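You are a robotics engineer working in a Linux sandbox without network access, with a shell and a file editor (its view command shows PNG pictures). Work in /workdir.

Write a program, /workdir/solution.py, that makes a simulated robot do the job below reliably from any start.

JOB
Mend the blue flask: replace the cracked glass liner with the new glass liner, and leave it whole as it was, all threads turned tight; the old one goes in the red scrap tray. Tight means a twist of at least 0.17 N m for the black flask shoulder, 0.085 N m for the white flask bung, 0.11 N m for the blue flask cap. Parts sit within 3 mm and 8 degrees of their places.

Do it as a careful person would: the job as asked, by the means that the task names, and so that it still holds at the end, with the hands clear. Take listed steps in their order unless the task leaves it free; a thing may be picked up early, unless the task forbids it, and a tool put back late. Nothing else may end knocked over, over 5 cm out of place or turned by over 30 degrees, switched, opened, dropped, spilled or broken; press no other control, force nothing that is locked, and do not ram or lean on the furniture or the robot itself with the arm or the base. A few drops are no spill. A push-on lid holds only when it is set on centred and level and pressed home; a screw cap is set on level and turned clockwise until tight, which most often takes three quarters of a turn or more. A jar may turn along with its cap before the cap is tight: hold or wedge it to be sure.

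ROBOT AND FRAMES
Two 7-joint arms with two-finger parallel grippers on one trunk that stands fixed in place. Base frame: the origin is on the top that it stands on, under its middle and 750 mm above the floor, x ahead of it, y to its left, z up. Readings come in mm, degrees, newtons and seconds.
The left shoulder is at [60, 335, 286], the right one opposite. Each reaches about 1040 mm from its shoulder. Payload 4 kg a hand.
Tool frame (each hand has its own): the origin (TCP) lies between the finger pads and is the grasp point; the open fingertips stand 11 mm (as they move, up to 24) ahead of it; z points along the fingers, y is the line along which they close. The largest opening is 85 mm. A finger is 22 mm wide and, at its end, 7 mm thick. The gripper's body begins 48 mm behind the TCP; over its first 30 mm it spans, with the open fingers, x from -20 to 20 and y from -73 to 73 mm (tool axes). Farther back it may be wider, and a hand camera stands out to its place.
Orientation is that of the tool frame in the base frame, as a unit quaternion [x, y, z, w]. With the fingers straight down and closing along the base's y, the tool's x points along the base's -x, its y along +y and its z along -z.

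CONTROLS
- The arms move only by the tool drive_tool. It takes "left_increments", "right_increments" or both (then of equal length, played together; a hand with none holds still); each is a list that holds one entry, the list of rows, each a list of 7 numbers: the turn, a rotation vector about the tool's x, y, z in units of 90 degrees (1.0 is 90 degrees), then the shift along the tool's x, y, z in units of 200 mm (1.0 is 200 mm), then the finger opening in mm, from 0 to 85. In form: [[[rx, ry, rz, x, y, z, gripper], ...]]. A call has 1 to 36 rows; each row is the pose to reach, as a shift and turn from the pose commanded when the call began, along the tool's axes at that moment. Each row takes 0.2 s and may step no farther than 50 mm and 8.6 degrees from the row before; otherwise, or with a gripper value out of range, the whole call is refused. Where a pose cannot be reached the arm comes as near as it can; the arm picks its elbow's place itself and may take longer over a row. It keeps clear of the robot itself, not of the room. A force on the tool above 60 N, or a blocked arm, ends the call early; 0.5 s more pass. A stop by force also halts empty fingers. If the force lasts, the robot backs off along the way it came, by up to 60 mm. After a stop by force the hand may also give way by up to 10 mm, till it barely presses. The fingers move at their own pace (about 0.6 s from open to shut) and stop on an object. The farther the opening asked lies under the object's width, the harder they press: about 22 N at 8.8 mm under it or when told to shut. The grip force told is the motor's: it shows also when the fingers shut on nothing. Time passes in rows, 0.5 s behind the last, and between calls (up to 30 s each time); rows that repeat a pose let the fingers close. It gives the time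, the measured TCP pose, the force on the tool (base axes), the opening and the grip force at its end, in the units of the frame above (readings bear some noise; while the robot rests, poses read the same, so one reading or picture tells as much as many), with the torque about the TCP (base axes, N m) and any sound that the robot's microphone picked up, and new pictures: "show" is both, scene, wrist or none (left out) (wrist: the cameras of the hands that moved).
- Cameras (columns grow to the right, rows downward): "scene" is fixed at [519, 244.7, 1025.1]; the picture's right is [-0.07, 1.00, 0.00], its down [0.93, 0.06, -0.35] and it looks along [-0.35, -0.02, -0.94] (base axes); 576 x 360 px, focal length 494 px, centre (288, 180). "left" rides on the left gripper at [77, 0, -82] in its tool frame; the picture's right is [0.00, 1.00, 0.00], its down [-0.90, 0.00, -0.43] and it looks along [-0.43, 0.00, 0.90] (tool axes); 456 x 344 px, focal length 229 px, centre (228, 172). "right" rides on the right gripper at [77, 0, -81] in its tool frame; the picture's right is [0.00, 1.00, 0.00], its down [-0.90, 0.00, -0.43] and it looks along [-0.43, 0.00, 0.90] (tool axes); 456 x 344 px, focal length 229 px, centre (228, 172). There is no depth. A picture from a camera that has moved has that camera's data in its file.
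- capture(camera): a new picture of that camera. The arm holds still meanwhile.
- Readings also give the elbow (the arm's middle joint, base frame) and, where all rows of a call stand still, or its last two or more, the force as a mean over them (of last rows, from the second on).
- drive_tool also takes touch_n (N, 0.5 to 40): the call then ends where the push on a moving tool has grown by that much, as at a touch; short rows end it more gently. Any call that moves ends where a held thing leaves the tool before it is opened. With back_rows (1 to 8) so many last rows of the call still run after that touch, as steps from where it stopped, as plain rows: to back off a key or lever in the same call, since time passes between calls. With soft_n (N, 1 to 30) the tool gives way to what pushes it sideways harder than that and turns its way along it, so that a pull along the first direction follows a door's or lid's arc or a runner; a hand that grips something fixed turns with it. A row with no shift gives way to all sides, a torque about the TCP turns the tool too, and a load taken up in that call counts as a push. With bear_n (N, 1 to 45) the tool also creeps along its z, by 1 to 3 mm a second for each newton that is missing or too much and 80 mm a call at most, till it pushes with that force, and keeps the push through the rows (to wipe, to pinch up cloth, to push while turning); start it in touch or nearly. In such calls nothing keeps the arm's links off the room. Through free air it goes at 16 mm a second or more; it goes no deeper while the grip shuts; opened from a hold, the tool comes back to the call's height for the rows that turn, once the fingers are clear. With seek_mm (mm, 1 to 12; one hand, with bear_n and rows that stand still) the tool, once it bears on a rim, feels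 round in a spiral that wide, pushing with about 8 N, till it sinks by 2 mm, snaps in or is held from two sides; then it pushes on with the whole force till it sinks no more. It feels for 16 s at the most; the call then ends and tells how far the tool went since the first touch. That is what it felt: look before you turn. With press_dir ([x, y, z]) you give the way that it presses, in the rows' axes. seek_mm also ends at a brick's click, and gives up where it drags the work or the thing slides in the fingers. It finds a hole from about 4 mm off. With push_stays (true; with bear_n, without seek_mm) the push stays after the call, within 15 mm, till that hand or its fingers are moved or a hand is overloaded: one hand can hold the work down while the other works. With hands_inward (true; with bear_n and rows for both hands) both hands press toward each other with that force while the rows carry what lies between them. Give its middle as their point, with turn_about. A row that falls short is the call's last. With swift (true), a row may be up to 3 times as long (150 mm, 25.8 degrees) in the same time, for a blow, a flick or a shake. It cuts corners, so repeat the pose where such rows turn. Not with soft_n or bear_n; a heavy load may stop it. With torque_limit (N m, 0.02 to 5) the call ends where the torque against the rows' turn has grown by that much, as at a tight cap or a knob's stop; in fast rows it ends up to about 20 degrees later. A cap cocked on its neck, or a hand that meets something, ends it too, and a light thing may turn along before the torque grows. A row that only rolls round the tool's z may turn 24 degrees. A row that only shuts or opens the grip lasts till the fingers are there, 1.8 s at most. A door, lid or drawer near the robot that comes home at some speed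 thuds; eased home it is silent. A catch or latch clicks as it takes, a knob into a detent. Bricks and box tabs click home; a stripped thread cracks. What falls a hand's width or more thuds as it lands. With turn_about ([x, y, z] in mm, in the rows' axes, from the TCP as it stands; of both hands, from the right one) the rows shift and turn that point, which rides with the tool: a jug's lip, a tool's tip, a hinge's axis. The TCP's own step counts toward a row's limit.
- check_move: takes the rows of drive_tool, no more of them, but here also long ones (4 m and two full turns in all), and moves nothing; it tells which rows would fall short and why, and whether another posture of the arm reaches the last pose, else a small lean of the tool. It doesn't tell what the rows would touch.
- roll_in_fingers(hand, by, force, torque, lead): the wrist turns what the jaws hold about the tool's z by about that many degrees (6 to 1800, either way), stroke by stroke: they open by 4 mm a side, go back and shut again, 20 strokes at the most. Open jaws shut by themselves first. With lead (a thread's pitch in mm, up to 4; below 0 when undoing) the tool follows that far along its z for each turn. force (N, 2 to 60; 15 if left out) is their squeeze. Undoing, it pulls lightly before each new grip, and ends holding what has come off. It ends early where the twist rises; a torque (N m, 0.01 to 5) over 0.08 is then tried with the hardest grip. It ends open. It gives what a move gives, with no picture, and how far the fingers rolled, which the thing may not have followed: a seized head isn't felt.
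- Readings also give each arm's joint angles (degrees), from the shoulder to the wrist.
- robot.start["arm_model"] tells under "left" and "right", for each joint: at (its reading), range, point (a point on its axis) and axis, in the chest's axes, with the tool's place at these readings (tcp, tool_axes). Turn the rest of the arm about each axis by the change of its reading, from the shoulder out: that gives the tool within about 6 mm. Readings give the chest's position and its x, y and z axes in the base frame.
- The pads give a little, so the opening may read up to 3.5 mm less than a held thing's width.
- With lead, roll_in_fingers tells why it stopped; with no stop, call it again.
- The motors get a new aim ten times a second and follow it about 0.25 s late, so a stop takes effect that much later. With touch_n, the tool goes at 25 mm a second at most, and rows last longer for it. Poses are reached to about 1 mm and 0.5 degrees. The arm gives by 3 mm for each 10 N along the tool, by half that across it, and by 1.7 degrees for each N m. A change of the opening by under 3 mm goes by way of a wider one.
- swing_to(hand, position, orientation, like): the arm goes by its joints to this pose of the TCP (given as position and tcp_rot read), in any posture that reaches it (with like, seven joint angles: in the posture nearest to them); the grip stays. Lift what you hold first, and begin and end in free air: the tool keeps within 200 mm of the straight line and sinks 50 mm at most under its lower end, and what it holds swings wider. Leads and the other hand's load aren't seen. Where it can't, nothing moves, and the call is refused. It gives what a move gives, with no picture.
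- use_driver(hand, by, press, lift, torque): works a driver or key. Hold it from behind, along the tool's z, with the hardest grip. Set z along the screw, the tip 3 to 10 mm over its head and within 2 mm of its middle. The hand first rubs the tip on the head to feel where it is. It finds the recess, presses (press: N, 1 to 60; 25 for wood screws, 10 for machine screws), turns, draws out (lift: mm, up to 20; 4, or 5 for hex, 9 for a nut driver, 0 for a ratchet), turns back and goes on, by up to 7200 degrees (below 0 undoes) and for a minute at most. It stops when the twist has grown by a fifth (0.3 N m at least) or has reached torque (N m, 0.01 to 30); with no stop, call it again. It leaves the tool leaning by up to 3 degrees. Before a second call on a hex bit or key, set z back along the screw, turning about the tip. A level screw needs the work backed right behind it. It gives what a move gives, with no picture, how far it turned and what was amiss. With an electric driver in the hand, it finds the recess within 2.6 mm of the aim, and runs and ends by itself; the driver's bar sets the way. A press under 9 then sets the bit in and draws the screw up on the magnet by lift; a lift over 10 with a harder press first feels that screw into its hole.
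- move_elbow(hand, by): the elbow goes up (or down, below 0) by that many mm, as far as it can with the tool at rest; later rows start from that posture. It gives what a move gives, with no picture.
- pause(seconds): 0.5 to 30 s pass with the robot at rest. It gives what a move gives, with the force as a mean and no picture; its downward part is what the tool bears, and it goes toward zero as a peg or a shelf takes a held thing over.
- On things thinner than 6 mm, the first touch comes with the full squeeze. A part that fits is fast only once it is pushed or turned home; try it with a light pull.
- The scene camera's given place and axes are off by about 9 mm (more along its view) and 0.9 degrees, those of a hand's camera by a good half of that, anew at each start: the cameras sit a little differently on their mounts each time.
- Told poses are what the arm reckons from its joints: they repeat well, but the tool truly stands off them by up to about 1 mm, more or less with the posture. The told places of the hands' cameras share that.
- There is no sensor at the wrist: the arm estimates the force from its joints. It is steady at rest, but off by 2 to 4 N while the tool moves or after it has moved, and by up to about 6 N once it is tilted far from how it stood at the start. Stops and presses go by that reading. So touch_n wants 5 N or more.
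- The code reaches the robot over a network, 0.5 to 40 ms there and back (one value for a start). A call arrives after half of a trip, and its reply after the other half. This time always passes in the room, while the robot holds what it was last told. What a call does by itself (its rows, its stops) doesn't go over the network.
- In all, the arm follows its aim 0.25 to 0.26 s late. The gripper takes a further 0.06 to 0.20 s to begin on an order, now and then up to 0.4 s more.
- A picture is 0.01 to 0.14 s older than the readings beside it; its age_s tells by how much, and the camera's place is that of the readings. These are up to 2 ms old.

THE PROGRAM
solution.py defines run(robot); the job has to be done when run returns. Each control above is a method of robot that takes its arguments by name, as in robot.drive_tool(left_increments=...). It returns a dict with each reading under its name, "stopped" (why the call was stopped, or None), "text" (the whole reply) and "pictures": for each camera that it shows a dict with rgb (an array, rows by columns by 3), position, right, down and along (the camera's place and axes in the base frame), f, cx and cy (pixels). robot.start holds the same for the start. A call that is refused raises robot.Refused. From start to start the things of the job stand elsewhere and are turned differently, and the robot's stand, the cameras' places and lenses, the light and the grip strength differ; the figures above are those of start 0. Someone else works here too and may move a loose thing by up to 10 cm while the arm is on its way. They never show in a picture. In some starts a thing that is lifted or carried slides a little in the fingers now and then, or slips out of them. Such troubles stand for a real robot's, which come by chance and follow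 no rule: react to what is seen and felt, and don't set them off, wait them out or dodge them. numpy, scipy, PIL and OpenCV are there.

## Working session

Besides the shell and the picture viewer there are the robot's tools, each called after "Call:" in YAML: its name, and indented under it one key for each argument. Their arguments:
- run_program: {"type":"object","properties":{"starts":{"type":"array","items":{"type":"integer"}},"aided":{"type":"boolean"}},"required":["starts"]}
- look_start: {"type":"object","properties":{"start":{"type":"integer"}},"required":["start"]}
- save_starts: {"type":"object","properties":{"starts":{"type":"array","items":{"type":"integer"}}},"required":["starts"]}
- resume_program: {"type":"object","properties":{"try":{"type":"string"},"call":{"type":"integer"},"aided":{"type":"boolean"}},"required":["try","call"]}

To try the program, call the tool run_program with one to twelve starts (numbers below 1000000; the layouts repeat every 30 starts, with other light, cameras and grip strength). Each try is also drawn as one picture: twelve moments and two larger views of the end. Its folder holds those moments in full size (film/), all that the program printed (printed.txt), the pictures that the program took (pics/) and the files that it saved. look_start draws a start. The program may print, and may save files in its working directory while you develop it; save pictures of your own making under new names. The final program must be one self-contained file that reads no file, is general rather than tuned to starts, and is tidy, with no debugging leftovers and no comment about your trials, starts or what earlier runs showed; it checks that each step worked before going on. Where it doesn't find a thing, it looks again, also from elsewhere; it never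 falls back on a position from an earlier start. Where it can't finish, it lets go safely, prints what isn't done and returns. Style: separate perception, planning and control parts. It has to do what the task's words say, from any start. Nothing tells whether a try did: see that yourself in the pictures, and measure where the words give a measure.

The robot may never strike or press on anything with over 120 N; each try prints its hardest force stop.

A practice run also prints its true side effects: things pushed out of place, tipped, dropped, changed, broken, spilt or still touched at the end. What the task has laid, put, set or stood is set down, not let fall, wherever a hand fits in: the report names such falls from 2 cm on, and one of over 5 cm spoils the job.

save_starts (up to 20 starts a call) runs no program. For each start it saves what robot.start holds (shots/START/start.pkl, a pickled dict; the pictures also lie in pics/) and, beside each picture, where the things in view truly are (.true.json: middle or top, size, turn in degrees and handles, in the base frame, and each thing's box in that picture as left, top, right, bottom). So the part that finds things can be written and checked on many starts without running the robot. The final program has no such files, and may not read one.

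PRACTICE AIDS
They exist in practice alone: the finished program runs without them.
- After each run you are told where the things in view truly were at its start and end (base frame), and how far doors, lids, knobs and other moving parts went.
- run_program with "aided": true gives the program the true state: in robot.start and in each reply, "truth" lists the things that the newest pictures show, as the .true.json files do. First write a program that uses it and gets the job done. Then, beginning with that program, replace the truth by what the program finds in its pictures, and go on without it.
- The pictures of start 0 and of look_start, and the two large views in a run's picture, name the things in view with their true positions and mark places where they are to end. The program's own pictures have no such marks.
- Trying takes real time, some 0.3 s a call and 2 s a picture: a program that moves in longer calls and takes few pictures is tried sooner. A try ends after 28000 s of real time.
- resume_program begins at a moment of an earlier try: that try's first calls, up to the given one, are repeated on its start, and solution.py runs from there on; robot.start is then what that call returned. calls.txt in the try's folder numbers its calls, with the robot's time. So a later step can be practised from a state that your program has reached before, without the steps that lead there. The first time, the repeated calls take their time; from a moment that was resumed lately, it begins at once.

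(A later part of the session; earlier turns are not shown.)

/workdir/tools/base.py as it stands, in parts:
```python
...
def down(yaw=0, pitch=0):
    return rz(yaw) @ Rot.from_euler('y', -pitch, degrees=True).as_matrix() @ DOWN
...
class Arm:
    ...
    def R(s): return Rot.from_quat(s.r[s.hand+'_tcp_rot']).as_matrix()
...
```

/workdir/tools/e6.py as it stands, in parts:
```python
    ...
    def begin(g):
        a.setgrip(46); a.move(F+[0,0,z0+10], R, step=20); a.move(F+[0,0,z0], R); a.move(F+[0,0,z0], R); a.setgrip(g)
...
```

View /workdir/view/m0.png

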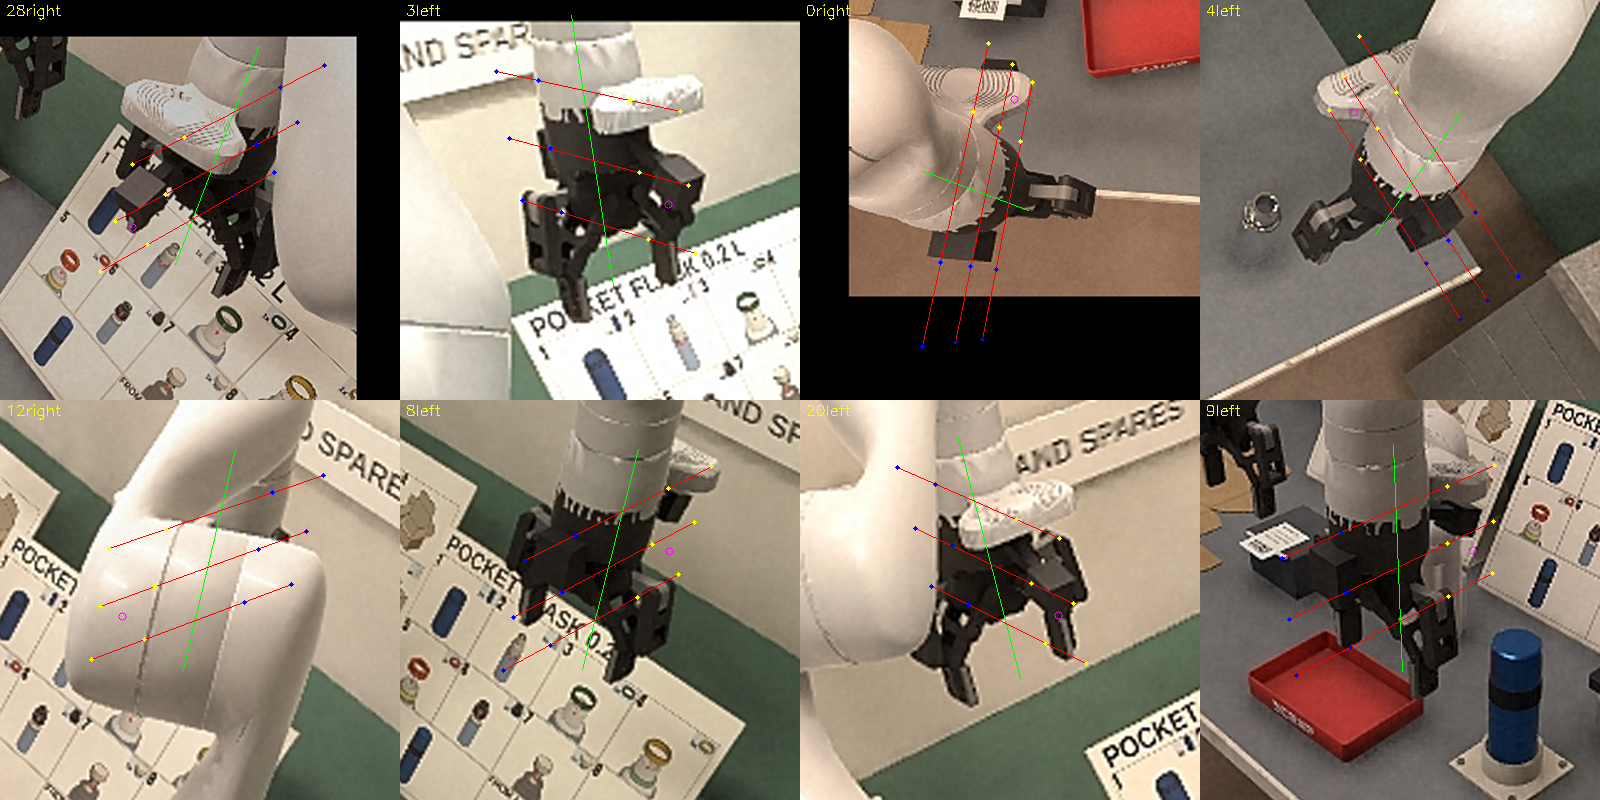

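```bash
cd /workdir; mkdir -p src; python - <<'EOF'
import pickle, numpy as np
from scipy.spatial.transform import Rotation as Rot
for s in (0,8,22):
    d=pickle.load(open(f'shots/{s}/start.pkl','rb'))
    for h in ('left','right'):
        m=d['arm_model'][h]; R=Rot.from_quat(d[h+'_tcp_rot']).as_matrix()
        print(s,h,np.round(np.array(m['axis'][6])@R[:,2],2), d[h+'_joint angles'], d[h+'_position'], np.round(m['point'],0).tolist())
print({k:(v if k!='rgb' else v.shape) for k,v in d['pictures']['left'].items()})
print(d['text'])
EOF
```

```text
0 left 1.0 [-1.2, 22.9, 42.5, 75.1, -15.2, 87.7, -138.0] [464.6, 546.2, 348.2] [[60.0, 330.0, -128.0], [60.0, 335.0, 0.0], [141.0, 344.0, 194.0], [227.0, 341.0, 386.0], [386.0, 475.0, 376.0], [465.0, 546.0, 372.0], [465.0, 546.0, 204.0]]
0 right -1.0 [39.5, 31.9, -4.2, 50.9, 2.2, 97.2, 137.3] [459.2, 23.9, 374.0] [[60.0, -330.0, -128.0], [63.0, -334.0, 0.0], [153.0, -268.0, 179.0], [235.0, -193.0, 358.0], [382.0, -48.0, 384.0], [459.0, 24.0, 398.0], [459.0, 24.0, 230.0]]
8 left 1.0 [-70.4, 4.6, 21.9, 77.4, -1.7, 98.4, -87.8] [62.3, 677.0, 441.1] [[60.0, 330.0, -128.0], [55.0, 332.0, 0.0], [55.0, 350.0, 210.0], [67.0, 366.0, 419.0], [66.0, 572.0, 449.0], [62.0, 677.0, 465.0], [62.0, 677.0, 297.0]]
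8 right -1.0 [50.8, 24.6, 1.7, 73.5, -0.6, 81.8, 130.7] [374.3, 42.4, 314.8] [[60.0, -330.0, -128.0], [64.0, -333.0, 0.0], [124.0, -270.0, 191.0], [175.0, -198.0, 383.0], [305.0, -38.0, 353.0], [374.0, 42.0, 338.0], [374.0, 42.0, 171.0]]
22 left 1.0 [43.7, 22.4, -5.8, 53.1, 2.3, 104.6, 131.5] [376.1, -8.5, 445.0] [[60.0, 330.0, -128.0], [64.0, 334.0, 0.0], [126.0, 283.0, 194.0], [179.0, 224.0, 389.0], [308.0, 68.0, 442.0], [376.0, -8.0, 469.0], [376.0, -9.0, 301.0]]
22 right -1.0 [112.1, -38.1, 73.3, 95.8, 36.4, 95.5, 141.2] [405.3, -361.7, 345.4] [[60.0, -330.0, -128.0], [65.0, -328.0, 0.0], [120.0, -446.0, 166.0], [165.0, -562.0, 335.0], [323.0, -428.0, 359.0], [405.0, -362.0, 369.0], [405.0, -362.0, 202.0]]
{'position': array([299.2,  -9.4, 527.6]), 'right': array([-7.0e-04,  1.0e+00, -1.5e-03]), 'down': array([0.9026, 0.0013, 0.4304]), 'along': array([ 0.4304, -0.001 , -0.9026]), 'f': 229.3, 'cx': 228.0, 'cy': 172.0, 'age_s': 0.104, 'rgb': (344, 456, 3)}
time: 0.0
left_position: [376.1, -8.5, 445.0]
left_tcp_rot: [0.0, 1.0, 0.0, 0.0]
left_wrist_force: [0.0, 0.0, 0.0]
left_wrist_torque: [0.0, 0.0, 0.0]
left_grip_width: 85.1
left_grasp_force: 0.1
left_joint angles: [43.7, 22.4, -5.8, 53.1, 2.3, 104.6, 131.5]
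left_elbow: [179.1, 224.0, 675.2]
right_position: [405.3, -361.7, 345.4]
right_tcp_rot: [-0.001, 1.0, 0.0, 0.0]
right_wrist_force: [0.0, 0.0, 0.0]
right_wrist_torque: [0.0, 0.0, 0.0]
right_grip_width: 85.1
right_grasp_force: 0.1
right_joint angles: [112.1, -38.1, 73.3, 95.8, 36.4, 95.5, 141.2]
right_elbow: [165.0, -561.9, 620.9]
chest position: [0.2, 0.1, 285.9]
chest axes: [[1.0, 0.0004, 0.0], [-0.0004, 1.0, 0.0], [0.0, 0.0, 1.0]]
```

```bash
cd /workdir; cat > tools/cols.py <<'EOF'
import json, pickle, numpy as np
for s in range(30):
    d = pickle.load(open(f'shots/{s}/start.pkl','rb')); c = d['pictures']['scene']
    T = {t['name']:t for t in json.load(open(f'shots/{s}/pics/000_scene.true.json'))['things']}
    def px(q):
        v=np.array(q,float)-np.array(c['position']); z=v@np.array(c['along'])
        u,w=int(c['cx']+c['f']*(v@np.array(c['right']))/z), int(c['cy']+c['f']*(v@np.array(c['down']))/z)
        if not(2<u<574 and 2<w<358): return None
        return np.median(c['rgb'][w-1:w+2,u-1:u+2].reshape(-1,3),0).astype(int).tolist()
    def box(n):
        if n not in T or 'box' not in T[n]: return None
        l,t,r,b = T[n]['box']; return np.median(c['rgb'][t+(b-t)//4:b-(b-t)//4+1, l+(r-l)//4:r-(r-l)//4+1].reshape(-1,3),0).astype(int).tolist()
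    f = T['blue flask cap']['centre']
    print(s, 'cap',box('blue flask cap'),'case',box('blue flask case'),'sh',box('black flask shoulder'),'tray',px(T['scrap tray']['top']) if 'scrap tray' in T else None,'bench',px([f[0]+95,f[1]+20,0]), round(c['f']))
EOF
python tools/cols.py | tr -d ','
```

```text
0 cap [38 70 107] case None sh [40 51 71] tray [208 67 57] bench [133 121 109] 494
1 cap [17 38 66] case [13 33 55] sh [17 16 16] tray [201 68 60] bench [126 118 114] 493
2 cap [35 67 105] case [31 48 74] sh [23 22 30] tray [200 75 64] bench [127 117 111] 436
3 cap [29 51 83] case [30 64 105] sh [31 28 29] tray [255 100 85] bench [163 163 156] 382
4 cap [42 82 130] case [66 77 96] sh [39 53 76] tray [212 82 71] bench [135 130 121] 374
5 cap [13 27 49] case None sh [12 11 15] tray None bench [152 138 124] 494
6 cap [22 44 73] case [21 45 76] sh [20 21 26] tray [200 68 59] bench [227 212 196] 494
7 cap [30 58 93] case [26 54 90] sh [28 27 34] tray [228 71 60] bench [120 117 112] 399
8 cap [37 74 112] case [23 43 66] sh [17 34 54] tray [198 66 55] bench [127 126 116] 494
9 cap [14 32 54] case [13 31 55] sh [13 14 14] tray [179 58 52] bench [106 100 97] 494
10 cap [35 70 117] case None sh [22 26 38] tray [214 75 66] bench [255 255 243] 494
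11 cap [20 44 69] case [19 34 56] sh [24 22 21] tray [177 163 148] bench [155 139 125] 494
12 cap [43 82 132] case [26 47 73] sh [19 19 20] tray [213 72 62] bench [126 121 113] 494
13 cap [31 64 101] case [26 47 73] sh [19 34 58] tray [198 65 56] bench [112 103 92] 494
14 cap [79 142 209] case None sh [51 58 73] tray [205 69 58] bench [121 112 104] 388
15 cap [27 43 70] case [26 51 83] sh [28 26 26] tray [238 75 62] bench [113 111 105] 494
16 cap [18 40 68] case None sh [20 19 22] tray None bench [97 93 88] 494
17 cap [18 41 67] case [18 41 68] sh [20 17 16] tray [220 70 58] bench [144 136 127] 494
18 cap [52 96 147] case [39 58 85] sh [27 46 70] tray [249 81 68] bench [153 144 136] 494
19 cap [29 50 82] case None sh [29 29 30] tray [253 89 76] bench [145 146 138] 494
20 cap [26 46 71] case None sh [29 23 22] tray [219 63 50] bench [119 112 101] 494
21 cap [19 43 72] case None sh [20 19 24] tray [203 75 66] bench [109 105 99] 356
22 cap [53 99 154] case [48 68 97] sh [32 52 78] tray [255 88 76] bench [143 135 125] 435
23 cap [17 35 57] case None sh [19 21 22] tray [186 60 50] bench [109 108 104] 333
24 cap [62 117 181] case [87 97 115] sh [52 64 91] tray [232 90 78] bench [158 154 148] 428
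25 cap [32 62 97] case None sh [18 33 53] tray [182 57 47] bench [211 191 173] 494
26 cap [36 71 116] case [29 47 74] sh [19 35 60] tray [196 64 56] bench [125 120 117] 494
27 cap [22 36 64] case [18 41 74] sh [22 20 22] tray [194 57 50] bench [105 105 106] 368
28 cap [33 67 109] case [33 48 70] sh [19 31 52] tray [188 63 53] bench [109 103 99] 494
29 cap [42 83 135] case [46 70 105] sh [31 42 68] tray [237 95 84] bench [144 143 139] 437
```

```bash
cd /workdir; cat > src/a_base.py <<'EOF'
"""Mend the vacuum flask: swap its cracked glass liner for the new one.

The shoulder is unscrewed together with the bung and the cap that sit tight on
it, the three rings are laid aside, the liners are exchanged, and everything
goes back in reverse order.  Lengths are in mm, angles in degrees.
"""
import math
from collections import namedtuple

import cv2
import numpy as np
from scipy import ndimage, optimize
from scipy.spatial.transform import Rotation

# ----------------------------------------------------------------------------
# The parts
# ----------------------------------------------------------------------------

# An upright round part: its colour, radius, and the heights of foot and top.
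Drum = namedtuple("Drum", "colour radius foot top")

# The parts as they sit in the whole flask, which stands in its holder.
CAP = Drum("blue", 30.0, 147.0, 195.0)
SHOULDER = Drum("black", 32.0, 120.0, 147.0)
CASE = Drum("blue", 30.0, 36.0, 130.0)
LIP_SEAL = Drum("orange", 20.0, 158.0, 169.0)
CENTRING_RING = Drum("yellow", 20.0, 148.0, 158.0)
BUFFER_RING = Drum("green", 20.0, 139.0, 148.0)
HOLDER_RADIUS, HOLDER_PLATE, HOLDER_COLLAR = 71.0, 8.0, 40.0

LINER_RADIUS, LINER_HEIGHT, LINER_SEAT = 26.5, 150.0, 16.0
NECK_RADIUS, MOUTH_RADIUS = 16.7, 13.0
NECK_TOP = LINER_SEAT + LINER_HEIGHT

TRAY_SIZE, TRAY_RIM, TRAY_FLOOR = (200.0, 140.0), 35.0, 4.0


def lowered(drum, by):
    """The same part, standing so much lower."""
    return drum._replace(foot=drum.foot - by, top=drum.top - by)


class Failure(Exception):
    """A step could not be done."""


# ----------------------------------------------------------------------------
# Geometry
# ----------------------------------------------------------------------------

UP = np.array([0.0, 0.0, 1.0])

# A place of the TCP.  The hand camera looks toward `yaw`; `lean` tips the
# fingers that way, about the line along which they close.
Pose = namedtuple("Pose", "point yaw lean", defaults=(0.0,))


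def at(xy, z):
    return np.array([xy[0], xy[1], z], float)


def heading(angle):
    return np.array([math.cos(math.radians(angle)), math.sin(math.radians(angle))])


def bearing(vector):
    return math.degrees(math.atan2(vector[1], vector[0]))


def wrapped(angle):
    return (angle + 180.0) % 360.0 - 180.0


def distance(a, b):
    return float(np.linalg.norm(np.asarray(a, float) - np.asarray(b, float)))


def attitude(yaw, lean=0.0):
    """The tool's axes (as columns) for fingers that point down."""
    turn = Rotation.from_euler("ZY", [yaw, -lean], degrees=True).as_matrix()
    return turn @ np.diag([-1.0, 1.0, -1.0])


def turn_between(a, b):
    """The rotation vector from axes a to axes b, in the axes a."""
    return Rotation.from_matrix(a.T @ b).as_rotvec(degrees=True)


EOF
cat > src/c_planning.py <<'EOF'
# ----------------------------------------------------------------------------
# Planning
# ----------------------------------------------------------------------------

UPPER_ARM, FOREARM, WRIST_TO_TCP = 420.8, 314.4, 309.5
FOLDED, STRETCHED = 252.0, 730.0        # shoulder to wrist
WRIST_BEND = 112.0
# The wrist's roll runs out where the hand camera is toward the arm's own foot,
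# so a yaw is counted from the bearing of the arm and kept within this range.
ROLL_RANGE = (-310.0, -50.0)
ROW_SHIFT, ROW_TURN = 40.0, 8.0
SAFE_GAP = 8.0

MAST = [((0, 0, 0), (0, 0, 80), 48), ((-100, 0, 105), (60, 0, 105), 30),
        ((-10, 0, 110), (-165, 0, 730), 24)]
Post = namedtuple("Post", "xy radius top")


def hand_spheres(opening):
    """The hand as spheres: rows of x, y, z and radius in the tool's frame."""
    fingers = [(0, side * y, z, radius) for side in (-1, 1) for y, z, radius in (
        (opening / 2 + 2, 8, 11), (opening / 2 + 10, -18, 16), (opening / 4 + 33, -55, 20))]
    body = [(0, 0, -100, 44), (-22, 0, -115, 34), (0, 0, -150, 42), (0, 0, -200, 42),
            (0, 0, -255, 48), (0, 0, -310, 52)]
    cameras = [(82, 0, -100, 25), (58, 28, -163, 24), (58, -28, -163, 24)]
    return np.array(fingers + body + cameras, float)


def gap_to_capsules(centres, radii, capsules):
    a, b, thick = (np.array(column, float) for column in zip(*capsules))
    line, offset = b - a, centres[:, None] - a
    part = np.clip((offset * line).sum(-1) / np.maximum((line * line).sum(-1), 1e-9), 0, 1)
    gaps = np.linalg.norm(offset - part[..., None] * line, axis=-1) - thick - radii[:, None]
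    return float(gaps.min())


def gap_to_posts(centres, radii, posts):
    """posts: rows of x, y, radius and height of things that stand on the bench."""
    if not len(posts):
        return math.inf
    aside = np.linalg.norm(centres[:, None, :2] - posts[:, :2], axis=-1) - posts[:, 2]
    above = centres[:, None, 2] - posts[:, 3]
    gaps = np.where(aside > 0, np.hypot(aside, np.maximum(above, 0)), np.maximum(aside, above))
    return float((gaps - radii[:, None]).min())


class Arm:
    """What one arm can reach, with its elbow held high."""

    def __init__(self, side, start):
        model = start["arm_model"][side]
        self.side = side
        self.outward = 1.0 if side == "left" else -1.0
        self.foot = (np.array(model["point"][0]) + start["chest position"])[:2]
        self.shoulder = at(self.foot, model["point"][1][2] + start["chest position"][2])

    def bearing(self, xy):
        return bearing(np.asarray(xy)[:2] - self.foot)

    def yaws(self, xy, step=10.0):
        """The yaws that the wrist allows over a place."""
        return self.bearing(xy) + np.arange(ROLL_RANGE[0], ROLL_RANGE[1] + 1, step)

    def rest(self):
        """A pose high up and out of the other arm's way."""
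        direction = 35.0 * self.outward
        return Pose(at(self.foot + 320.0 * heading(direction), 450.0), direction - 180.0)

    def elbow(self, wrist):
        line = wrist - self.shoulder
        span = np.clip(np.linalg.norm(line), FOLDED - 40, STRETCHED)
        along = line / np.linalg.norm(line)
        across = UP - along * along[2]
        across /= max(np.linalg.norm(across), 1e-6)
        ahead = (UPPER_ARM ** 2 - FOREARM ** 2 + span ** 2) / (2 * span)
        return self.shoulder + along * ahead + across * math.sqrt(UPPER_ARM ** 2 - ahead ** 2)

    def slack(self, point, axes):
        """How far a pose lies inside the arm's reach; below 0 it is outside."""
        wrist = point - WRIST_TO_TCP * axes[:, 2]
        span = distance(wrist, self.shoulder)
        forearm = wrist - self.elbow(wrist)
        bend = math.degrees(math.acos(np.clip(forearm @ axes[:, 2] / np.linalg.norm(forearm), -1, 1)))
        return min(span - FOLDED, STRETCHED - span, 3.0 * (WRIST_BEND - bend))

    def eased(self, point, axes):
        """The axes, tipped toward or away from the arm just enough to be in reach."""
        if self.slack(point, axes) >= 0:
            return axes
        hinge = at(heading(self.bearing(point) + 90.0), 0.0)
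        for angle in np.arange(1.0, 31.0):
            for sign in (1, -1):
                tipped = Rotation.from_rotvec(sign * angle * hinge, degrees=True).as_matrix() @ axes
                if self.slack(point, tipped) >= 0:
                    return tipped
        return axes

    def column(self, direction):
        """The foot and shoulder as capsules, with the arm turned to a bearing."""
        across = at(22.0 * heading(direction + 90.0), 0.0)
        return [(at(self.foot, 0.0), self.shoulder, 46.0),
                (self.shoulder - across, self.shoulder + across, 46.0)]

    def links(self, point, axes):
        """The whole arm as capsules."""
        wrist = point - WRIST_TO_TCP * axes[:, 2]
        elbow = self.elbow(wrist)
        return self.column(self.bearing(wrist)) + [
            (self.shoulder, elbow, 48.0), (elbow, wrist, 50.0), (wrist, point, 90.0)]

    def posture(self, pose):
        """Rough joint angles with the elbow in the upright plane through the wrist."""
        wrist = at(pose.point, pose.point[2] + WRIST_TO_TCP)
        elbow, out = self.elbow(wrist), at(heading(self.bearing(wrist)), 0.0)
        upper, lower = (math.degrees(math.atan2(link @ out, link[2]))
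                        for link in (elbow - self.shoulder, wrist - elbow))
        roll = pose.yaw - self.bearing(wrist) + 180.0
        return [-self.outward * self.bearing(wrist), upper, 0.0, lower - upper, 0.0,
                180.0 - lower, -self.outward * roll]


class Planner:
    """Chooses arms, grips and paths among the things that are known to be there."""

    def __init__(self, start):
        self.arms = {side: Arm(side, start) for side in ("left", "right")}
        self.things = {}
        self.clutter = np.zeros((0, 4))
        self.resting = {side: arm.links(arm.rest().point, attitude(arm.rest().yaw))
                        for side, arm in self.arms.items()}

    def gap(self, side, point, axes, opening, ignore=()):
        """The least gap between the hand and everything else, the other arm at rest."""
        spheres = hand_spheres(opening)
        centres, radii = point + spheres[:, :3] @ axes.T, spheres[:, 3]
        arm = self.arms[side]
        robot = (MAST + arm.column(arm.bearing(point - WRIST_TO_TCP * axes[:, 2]))
                 + self.resting["right" if side == "left" else "left"])
        posts = [(*post.xy, post.radius, post.top)
                 for name, group in self.things.items() if name not in ignore for post in group]
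        posts = np.vstack([np.reshape(posts, (-1, 4)), self.clutter])
        return min(gap_to_capsules(centres, radii, robot), gap_to_posts(centres, radii, posts))

    def grade(self, side, xy, heights, yaw, lean, opening, ignore=()):
        """The lesser of slack and gap on an upright line; below 0 it cannot be worked."""
        axes = attitude(yaw, lean)
        return min(min(self.arms[side].slack(at(xy, z), axes) + SAFE_GAP,
                       self.gap(side, at(xy, z), axes, opening, ignore) - SAFE_GAP)
                   for z in heights)

    def best_yaw(self, side, xy, heights, opening, ignore=(), lean=0.0, roll=-180.0):
        """(grade, yaw): the roomiest yaw over a place, else the nearest to a roll."""
        arm = self.arms[side]
        graded = [(min(self.grade(side, xy, heights, yaw, lean, opening, ignore), 30.0), yaw)
                  for yaw in arm.yaws(xy)]
        return max(graded, key=lambda g: g[0] - 0.02 * abs(g[1] - arm.bearing(xy) - roll))

    def yaw_window(self, side, xy, heights, opening, ignore=()):
        """The longest unbroken run of free yaws over a place, as (low, high), or None."""
        yaws = self.arms[side].yaws(xy, 5.0)
        free = [self.grade(side, xy, heights, yaw, 0.0, opening, ignore) >= 0 for yaw in yaws]
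        runs, count = ndimage.label(free)
        if not count:
            return None
        longest = yaws[runs == 1 + np.argmax(np.bincount(runs)[1:])]
        return float(longest[0]), float(longest[-1])

    def path(self, side, begin, end, height, opening, ignore=()):
        """Poses, a row apart, that rise to a height, cross over and sink again."""
        arm = self.arms[side]
        first, last = (at(pose.point, max(height, pose.point[2])) for pose in (begin, end))
        keep_off = min(230.0, *(distance(point[:2], arm.foot) for point in (first, last)))

        def crossing(part):
            point = first + part * (last - first)
            radius = distance(point[:2], arm.foot)
            return at(arm.foot + (point[:2] - arm.foot) * max(1.0, keep_off / radius), point[2])

        def roll_of(pose):
            return pose.yaw - arm.bearing(pose.point)

        def knots(turn_from, turn_to):
            route = [begin, begin._replace(point=first)]
            for part in np.linspace(0.0, 1.0, 13)[1:]:
                turned = np.clip((part - turn_from) / (turn_to - turn_from), 0.0, 1.0)
                roll = roll_of(begin) + turned * (roll_of(end) - roll_of(begin))
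                route.append(Pose(crossing(part), arm.bearing(crossing(part)) + roll,
                                  begin.lean + turned * (end.lean - begin.lean)))
            return route + [end]

        best = None
        for span in ((0.0, 1.0), (0.0, 0.1), (0.9, 1.0), (0.4, 0.6)):
            poses = [(pose.point, arm.eased(pose.point, attitude(pose.yaw, pose.lean)))
                     for pose in spaced(knots(*span))]
            gap = min(self.gap(side, *pose, opening, ignore) for pose in poses)
            if best is None or gap > best[0] + 2.0:
                best = gap, poses
            if gap >= 2 * SAFE_GAP:
                break
        return best[1]


def spaced(knots):
    """Poses along the knots, no two farther apart than a row may step."""
    values = np.array([[*pose.point, pose.yaw, pose.lean] for pose in knots])
    steps = np.diff(values, axis=0)
    effort = np.maximum(np.linalg.norm(steps[:, :3], axis=1) / ROW_SHIFT,
                        np.hypot(steps[:, 3], steps[:, 4]) / (ROW_TURN - 1.0))
    marks = np.concatenate([[0.0], np.cumsum(effort)])
    stops = [0.0]
    for corner in (marks[1], marks[-2], marks[-1]):
        count = math.ceil(corner - stops[-1] - 1e-3)
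        stops += list(np.linspace(stops[-1], corner, count + 1)[1:])
    rows = np.stack([np.interp(stops[1:] or [marks[-1]], marks, column) for column in values.T], 1)
    return [Pose(row[:3], row[3], row[4]) for row in rows]


EOF
cat > src/d_control.py <<'EOF'
# ----------------------------------------------------------------------------
# Control
# ----------------------------------------------------------------------------

MAX_CALLS = 1500
SHUT, WIDE = 0.0, 85.0
GIVE_PER_NEWTON = 0.3


class Link:
    """The calls to the robot and its latest readings."""

    def __init__(self, robot):
        self.robot = robot
        self.readings = dict(robot.start)
        self.calls = 0

    def call(self, name, **arguments):
        self.calls += 1
        if self.calls > MAX_CALLS:
            raise Failure("the job takes far too long")
        try:
            reply = getattr(self.robot, name)(**arguments)
        except self.robot.Refused as refusal:
            raise Failure(f"the robot refused {name}: {refusal}") from None
        self.readings.update(reply)
        return reply


class Hand:
    """Moves one hand.  Rows count from the pose commanded last, kept in `aim`."""

    def __init__(self, link, planner, side):
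        self.link, self.planner, self.side = link, planner, side
        self.arm = planner.arms[side]
        self.lens = Lens()
        self.aim = self.point, self.axes
        self.opening = WIDE
        self.at_rest = False

    def reading(self, name):
        return self.link.readings[f"{self.side}_{name}"]

    @property
    def point(self):
        return np.array(self.reading("position"), float)

    @property
    def axes(self):
        return Rotation.from_quat(self.reading("tcp_rot")).as_matrix()

    @property
    def width(self):
        return self.reading("grip_width")

    @property
    def pose(self):
        """The commanded pose, with the yaw counted as the wrist has wound it."""
        point, axes = self.aim
        yaw = bearing(axes[:, 1]) - 90.0
        wound = self.arm.bearing(point) - self.arm.outward * self.reading("joint angles")[6] - 180.0
        lean = math.degrees(math.asin(np.clip(axes[:2, 2] @ heading(yaw), -1.0, 1.0)))
        return Pose(point, wound + wrapped(yaw - wound), lean)

    def holds(self, width):
        """Whether the shut fingers have a thing of this width between them."""
        return self.reading("grasp_force") > 8.0 and width - 3.0 <= self.width <= width + 2.5

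    def look(self):
        picture = self.link.call("capture", camera=self.side)["pictures"][self.side]
        return View(picture, self.lens)

    def rows(self, poses):
        point, axes = self.aim
        return [[*map(float, turn_between(axes, turned) / 90.0),
                 *map(float, axes.T @ (place - point) / 200.0), float(self.opening)]
                for place, turned in poses]

    def drive(self, poses, **options):
        """Run through poses, a row each; gives the reason if that was cut short."""
        self.at_rest = False
        while poses:
            count = 1
            while (count < min(len(poses), 36)
                   and np.linalg.norm(turn_between(self.aim[1], poses[count][1])) < 170.0):
                count += 1
            increments = {f"{self.side}_increments": [self.rows(poses[:count])]}
            stopped = self.link.call("drive_tool", **increments, **options)["stopped"]
            if stopped:
                self.aim = self.point, self.axes
                return stopped
            self.aim, poses = poses[count - 1], poses[count:]
            if "bear_n" in options:
                push = np.array(self.reading("wrist_force")) @ self.axes[:, 2]
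                self.aim = at(self.aim[0], self.point[2] + GIVE_PER_NEWTON * push), self.aim[1]
        return None

    def line(self, point, axes=None, step=ROW_SHIFT, turn=ROW_TURN):
        """Poses on the straight line from the commanded pose."""
        origin, held = self.aim
        rotation = np.zeros(3) if axes is None else turn_between(held, axes)
        count = max(1, math.ceil(distance(point, origin) / step),
                    math.ceil(np.linalg.norm(rotation) / turn))
        return [(origin + part * (point - origin),
                 held @ Rotation.from_rotvec(part * rotation, degrees=True).as_matrix())
                for part in np.arange(1, count + 1) / count]

    def settle(self, tolerance=1.0):
        """In free air: make sure that the hand stands where it was sent."""
        point, axes = self.aim
        for _ in range(3):
            if (distance(self.point, point) <= tolerance
                    and np.linalg.norm(turn_between(self.axes, axes)) <= tolerance):
                return
            self.aim = self.point, self.axes
            self.drive(self.line(point, axes))
        if distance(self.point, point) > tolerance + 3.0:
            self.aim = self.point, self.axes
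            raise Failure(f"the {self.side} hand does not get to {point.round()}")

    def travel(self, pose, height, ignore=(), tolerance=1.0):
        """Go to a pose by way of a safe height; False if the load was lost on the way."""
        kept = True
        for _ in range(3):
            poses = self.planner.path(self.side, self.pose, pose, height,
                                      max(self.opening, self.width), ignore)
            stopped = self.drive(self.line(*poses[0]) + poses[1:])
            if not stopped:
                self.settle(tolerance)
                return kept
            if "left the tool" not in stopped:
                break
            kept = False
        raise Failure(f"the {self.side} arm is held up on its way: {stopped}")

    def rest(self):
        """Fold the arm out of the way, with its elbow high."""
        if self.at_rest:
            return
        pose = self.arm.rest()
        self.travel(pose, 380.0, tolerance=4.0)
        if abs(self.reading("joint angles")[2]) > 40.0:
            try:
                self.link.call("swing_to", hand=self.side, position=pose.point.tolist(),
                               orientation=Rotation.from_matrix(self.aim[1]).as_quat().tolist(),
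                               like=self.arm.posture(pose))
            except Failure:
                self.link.call("move_elbow", hand=self.side, by=200.0)
            self.aim = self.point, self.axes
        self.at_rest = True


EOF
cat > src/b_perception.py <<'EOF'
# ----------------------------------------------------------------------------
# Perception
# ----------------------------------------------------------------------------


class Lens:
    """How a hand camera truly sits: a shift and a turn in its own axes."""

    def __init__(self):
        self.error = np.zeros(6)


class View:
    """A picture and the camera that took it."""

    def __init__(self, picture, lens=None):
        self.rgb = np.asarray(picture["rgb"], np.float32)
        self.lens = lens or Lens()
        self.told_place = np.array(picture["position"], float)
        self.told_axes = Rotation.from_matrix(np.array(
            [picture["right"], picture["down"], picture["along"]], float).T).as_matrix()
        self.focal = picture["f"]
        self.centre = np.array([picture["cx"], picture["cy"]]) - 0.5
        self.shades = {}

    def camera(self, error=None):
        error = self.lens.error if error is None else error
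        turn = Rotation.from_rotvec(error[3:], degrees=True).as_matrix()
        return self.told_place + self.told_axes @ error[:3], self.told_axes @ turn

    def project(self, points):
        place, axes = self.camera()
        local = (np.asarray(points, float) - place) @ axes
        depth = np.where(local[..., 2:] > 1.0, local[..., 2:], np.nan)
        return self.centre + self.focal * local[..., :2] / depth

    def rays(self, pixels, error=None):
        place, axes = self.camera(error)
        flat = (pixels - self.centre) / self.focal
        return place, np.column_stack([flat, np.ones(len(flat))]) @ axes.T

    def sample(self, image, points):
        """The image's values where the points show in it; NaN outside the picture."""
        pixels = np.nan_to_num(self.project(points), nan=-9.0)
        return ndimage.map_coordinates(image, [pixels[..., 1], pixels[..., 0]], order=1, cval=np.nan)

    def shade(self, colour):
        """For each pixel, from 0 to 1, how well it has a colour."""
        if colour not in self.shades:
            self.shades[colour] = shade_of(self.rgb, colour).astype(np.float32)
        return self.shades[colour]


def ramp(values, low, high):
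    return np.clip((values - low) / (high - low), 0.0, 1.0)


def shade_of(rgb, colour):
    red, green, blue = np.moveaxis(rgb, -1, 0)
    if colour == "blue":
        return ramp((blue - red) / (blue + red + 15.0), 0.12, 0.32)
    if colour == "black":
        return ramp(rgb.max(-1), 75.0, 40.0) * ramp(blue - red, 25.0, 12.0)
    if colour == "red":
        return (ramp((red - green) / (red + green + 15.0), 0.22, 0.36)
                * ramp((green - blue) / (red + 15.0), 0.20, 0.12))
    raise ValueError(colour)


def grid(centre, reach, step):
    """Places on the bench around a centre, as an array of rows by columns by 2."""
    offsets = [np.arange(-r, r + step / 2, step) for r in np.broadcast_to(reach, 2)]
    return np.stack(np.meshgrid(*offsets, indexing="ij"), -1) + np.asarray(centre, float)[:2]


def raised(places, z):
    return np.concatenate([places, np.full(places.shape[:-1] + (1,), float(z))], -1)


def flask_likeness(view, places):
    """How much the picture shows a blue cap, black band and blue case at each place."""
    toward = view.camera()[0][:2] - places
    toward /= np.linalg.norm(toward, axis=-1, keepdims=True) + 1e-9
    aside = np.stack([-toward[..., 1], toward[..., 0]], -1)

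    def face(colour, heights, angles=(-50, 0, 50), radius=30.0):
        shown = [view.sample(view.shade(colour), raised(
            places + radius * (toward * heading(a)[0] + aside * heading(a)[1]), z))
            for z in heights for a in angles]
        return np.nan_to_num(shown).mean(0)

    cap = (face("blue", (160, 180)) + face("blue", (CAP.top,), range(0, 360, 60), 20.0)) / 2
    band = face("black", (128, 139), radius=SHOULDER.radius)
    case = face("blue", (55, 80, 100))
    beside = face("blue", (80, 170), (-90, 90), 44.0)
    return cap * (0.2 + 0.4 * band + 0.4 * case) * (1.0 - beside)


def spot_flask(views):
    """The rough place of the whole flask, or None."""
    places = grid((200.0, 50.0), (250.0, 850.0), 6.0)
    likeness = np.max([flask_likeness(view, places) for view in views], 0)
    best = np.unravel_index(np.argmax(likeness), likeness.shape)
    return (places[best], likeness[best]) if likeness[best] > 0.0 else None


EOF
cat > tools/t_flask.py <<'EOF'
import json, pickle, numpy as np, time
src=''.join(open(f'/workdir/src/{n}.py').read() for n in ('a_base','b_perception','c_planning'))
exec(src)
for s in range(30):
    d = pickle.load(open(f'shots/{s}/start.pkl','rb'))
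    T = {t['name']:t for t in json.load(open(f'shots/{s}/pics/000_scene.true.json'))['things']}
    t0=time.time(); xy,sc = spot_flask([View(d['pictures']['scene'])])
    f=np.array(T['blue flask cap']['centre'][:2])
    P=Planner(d); out=[]
    for side in ('left','right'):
        w=P.yaw_window(side,f,(165,192),76)
        out.append(None if w is None else [round(v-P.arms[side].bearing(f)) for v in w])
    print(s, xy, round(sc,2), xy-f, round(time.time()-t0,1), f, out)
EOF
python tools/t_flask.py
```

```text
0 [166. 340.] 0.34 [ -9. -10.] 0.3 [175. 350.] [None, [-305, -255]]
1 [136.  46.] 0.87 [11. -4.] 0.1 [125.  50.] [[-310, -50], [-310, -50]]
2 [ 190. -134.] 0.71 [ 15. -34.] 0.2 [ 175. -100.] [[-310, -50], [-310, -50]]
3 [ 160. -200.] 0.9 [-15.   0.] 0.1 [ 175. -200.] [[-215, -50], [-310, -50]]
4 [166. 346.] 0.47 [-9. -4.] 0.1 [175. 350.] [None, [-305, -255]]
5 [ 160. -170.] 0.71 [-15.  30.] 0.1 [ 175. -200.] [[-215, -50], [-310, -50]]
6 [88. 76.] 0.8 [-37.  26.] 0.1 [125.  50.] [[-310, -50], [-310, -50]]
7 [190. -68.] 0.87 [15. 32.] 0.1 [ 175. -100.] [[-310, -50], [-310, -50]]
8 [148. 622.] 0.82 [-27. -28.] 0.1 [175. 650.] [[-310, -50], None]
9 [166. -80.] 0.89 [ -9. -30.] 0.1 [175. -50.] [[-310, -50], [-310, -50]]
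10 [178. -74.] 0.91 [ 3. 26.] 0.1 [ 175. -100.] [[-310, -50], [-310, -50]]
11 [ 202. -152.] 0.8 [ 27. -52.] 0.2 [ 175. -100.] [[-310, -50], [-310, -50]]
12 [172.  46.] 0.86 [-3. -4.] 0.1 [175.  50.] [[-310, -50], [-310, -50]]
13 [178. -38.] 0.8 [ 3. 12.] 0.1 [175. -50.] [[-310, -50], [-310, -50]]
14 [ 166. -110.] 0.29 [ -9. -10.] 0.1 [ 175. -100.] [[-310, -50], [-310, -50]]
15 [ 196. -116.] 0.98 [ 21. -16.] 0.1 [ 175. -100.] [[-310, -50], [-310, -50]]
16 [ 184. -182.] 0.79 [ 9. 18.] 0.1 [ 175. -200.] [[-215, -50], [-310, -50]]
17 [190. 352.] 0.97 [15.  2.] 0.1 [175. 350.] [None, [-305, -255]]
18 [190. 652.] 0.61 [15.  2.] 0.1 [175. 650.] [[-310, -50], None]
19 [ 160. -182.] 0.7 [-15.  18.] 0.1 [ 175. -200.] [[-215, -50], [-310, -50]]
20 [ 190. -308.] 0.25 [15. -8.] 0.1 [ 175. -300.] [[-150, -140], None]
21 [ 154. -200.] 0.88 [-21.   0.] 0.1 [ 175. -200.] [[-215, -50], [-310, -50]]
22 [ 184. -104.] 0.62 [ 9. -4.] 0.1 [ 175. -100.] [[-310, -50], [-310, -50]]
23 [ 178. -212.] 0.99 [  3. -12.] 0.1 [ 175. -200.] [[-215, -50], [-310, -50]]
24 [166. 364.] 0.34 [-9. 14.] 0.1 [175. 350.] [None, [-305, -255]]
25 [ 172. -170.] 0.61 [-3. 30.] 0.1 [ 175. -200.] [[-215, -50], [-310, -50]]
26 [142. 652.] 0.81 [-33.   2.] 0.1 [175. 650.] [[-310, -50], None]
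27 [178. -98.] 0.91 [3. 2.] 0.1 [ 175. -100.] [[-310, -50], [-310, -50]]
28 [184.   4.] 0.67 [9. 4.] 0.1 [175.   0.] [[-310, -50], [-310, -50]]
29 [172. -14.] 0.63 [ -3. -14.] 0.1 [175.   0.] [[-310, -50], [-310, -50]]
```

```bash
cd /workdir; cat > tools/s1.py <<'EOF'
_call = Link.call
def logged(self, name, **kw):
    r = _call(self, name, **kw)
    if name == 'check_move': print('   CHECK', r['text'][:900]); return r
    if name != 'capture':
        side = kw.get('hand') or ('left' if 'left_increments' in kw else 'right')
        n = len(kw.get(side+'_increments',[[]])[0])
        print(f"[{r['time']:.1f}] {name[:5]} {side} n={n} p={r[side+'_position']} q={[round(v) for v in r[side+'_joint angles']]} w={r[side+'_grip_width']} {r['stopped'][:70] if r['stopped'] else ''}")
    return r
Link.call = logged
def viewpoints(planner, side, xy, z, count):
    arm = planner.arms[side]; best = None
    inward = (arm.foot-xy)/distance(arm.foot, xy)
    for back in (0, 30, 60, 90, 120):
        spot = xy + back*inward
        if back and distance(spot, arm.foot) < 250: break
        w = planner.yaw_window(side, spot, (z,), WIDE)
        if w and (best is None or w[1]-w[0] > best[1][1]-best[1][0]+20): best = spot, w
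    if best is None: return []
    return [Pose(at(best[0], z), yaw) for yaw in np.linspace(*best[1], count)]
def run(robot):
    link = Link(robot); planner = Planner(robot.start)
    hands = {s: Hand(link, planner, s) for s in planner.arms}
    xy, sc = spot_flask([View(robot.start['pictures']['scene'])])
    planner.things['flask'] = [Post(xy, 32, 195)]
    first = max(hands, key=lambda s: hands[s].arm.outward*hands[s].point[1])
    order = [first] + [s for s in hands if s != first]
    for s in order: hands[s].rest()
    link.call('capture', camera='scene')
    for s in sorted(hands, key=lambda s: distance(hands[s].arm.foot, xy)):
        h = hands[s]
        poses = viewpoints(planner, s, xy, 330, 3)
        print(s, 'high', poses)
        if not poses: continue
        views = []
        for p in poses: h.travel(p, 330); views.append(h.look())
        xy, sc = spot_flask(views); print('flask', xy, sc)
        planner.things['flask'] = [Post(xy, 32, 195)]
        poses = viewpoints(planner, s, xy, 230, 3)[::-1]
        for p in poses: h.travel(p, 230); views.append(h.look())
        w = planner.yaw_window(s, xy, (165,), 76, ('flask',))
        if w and w[1]-w[0] < 200:
            b = h.arm.bearing(xy); print('window', w[0]-b, w[1]-b)
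            h.travel(Pose(at(xy, 215), (w[0]+w[1])/2), 230, ('flask',)); link.call('capture', camera='scene')
            h.opening = 76
            for sg in (1,-1):
                link.call('check_move', **{s+'_increments': [h.rows([(at(xy,165), attitude((w[0]+w[1])/2+sg*10*k)) for k in range(16)])]})
            h.opening = 85
        h.rest()
EOF
cat src/{a_base,b_perception,c_planning,d_control}.py tools/s1.py > solution.py
```

```text
(no output)
```

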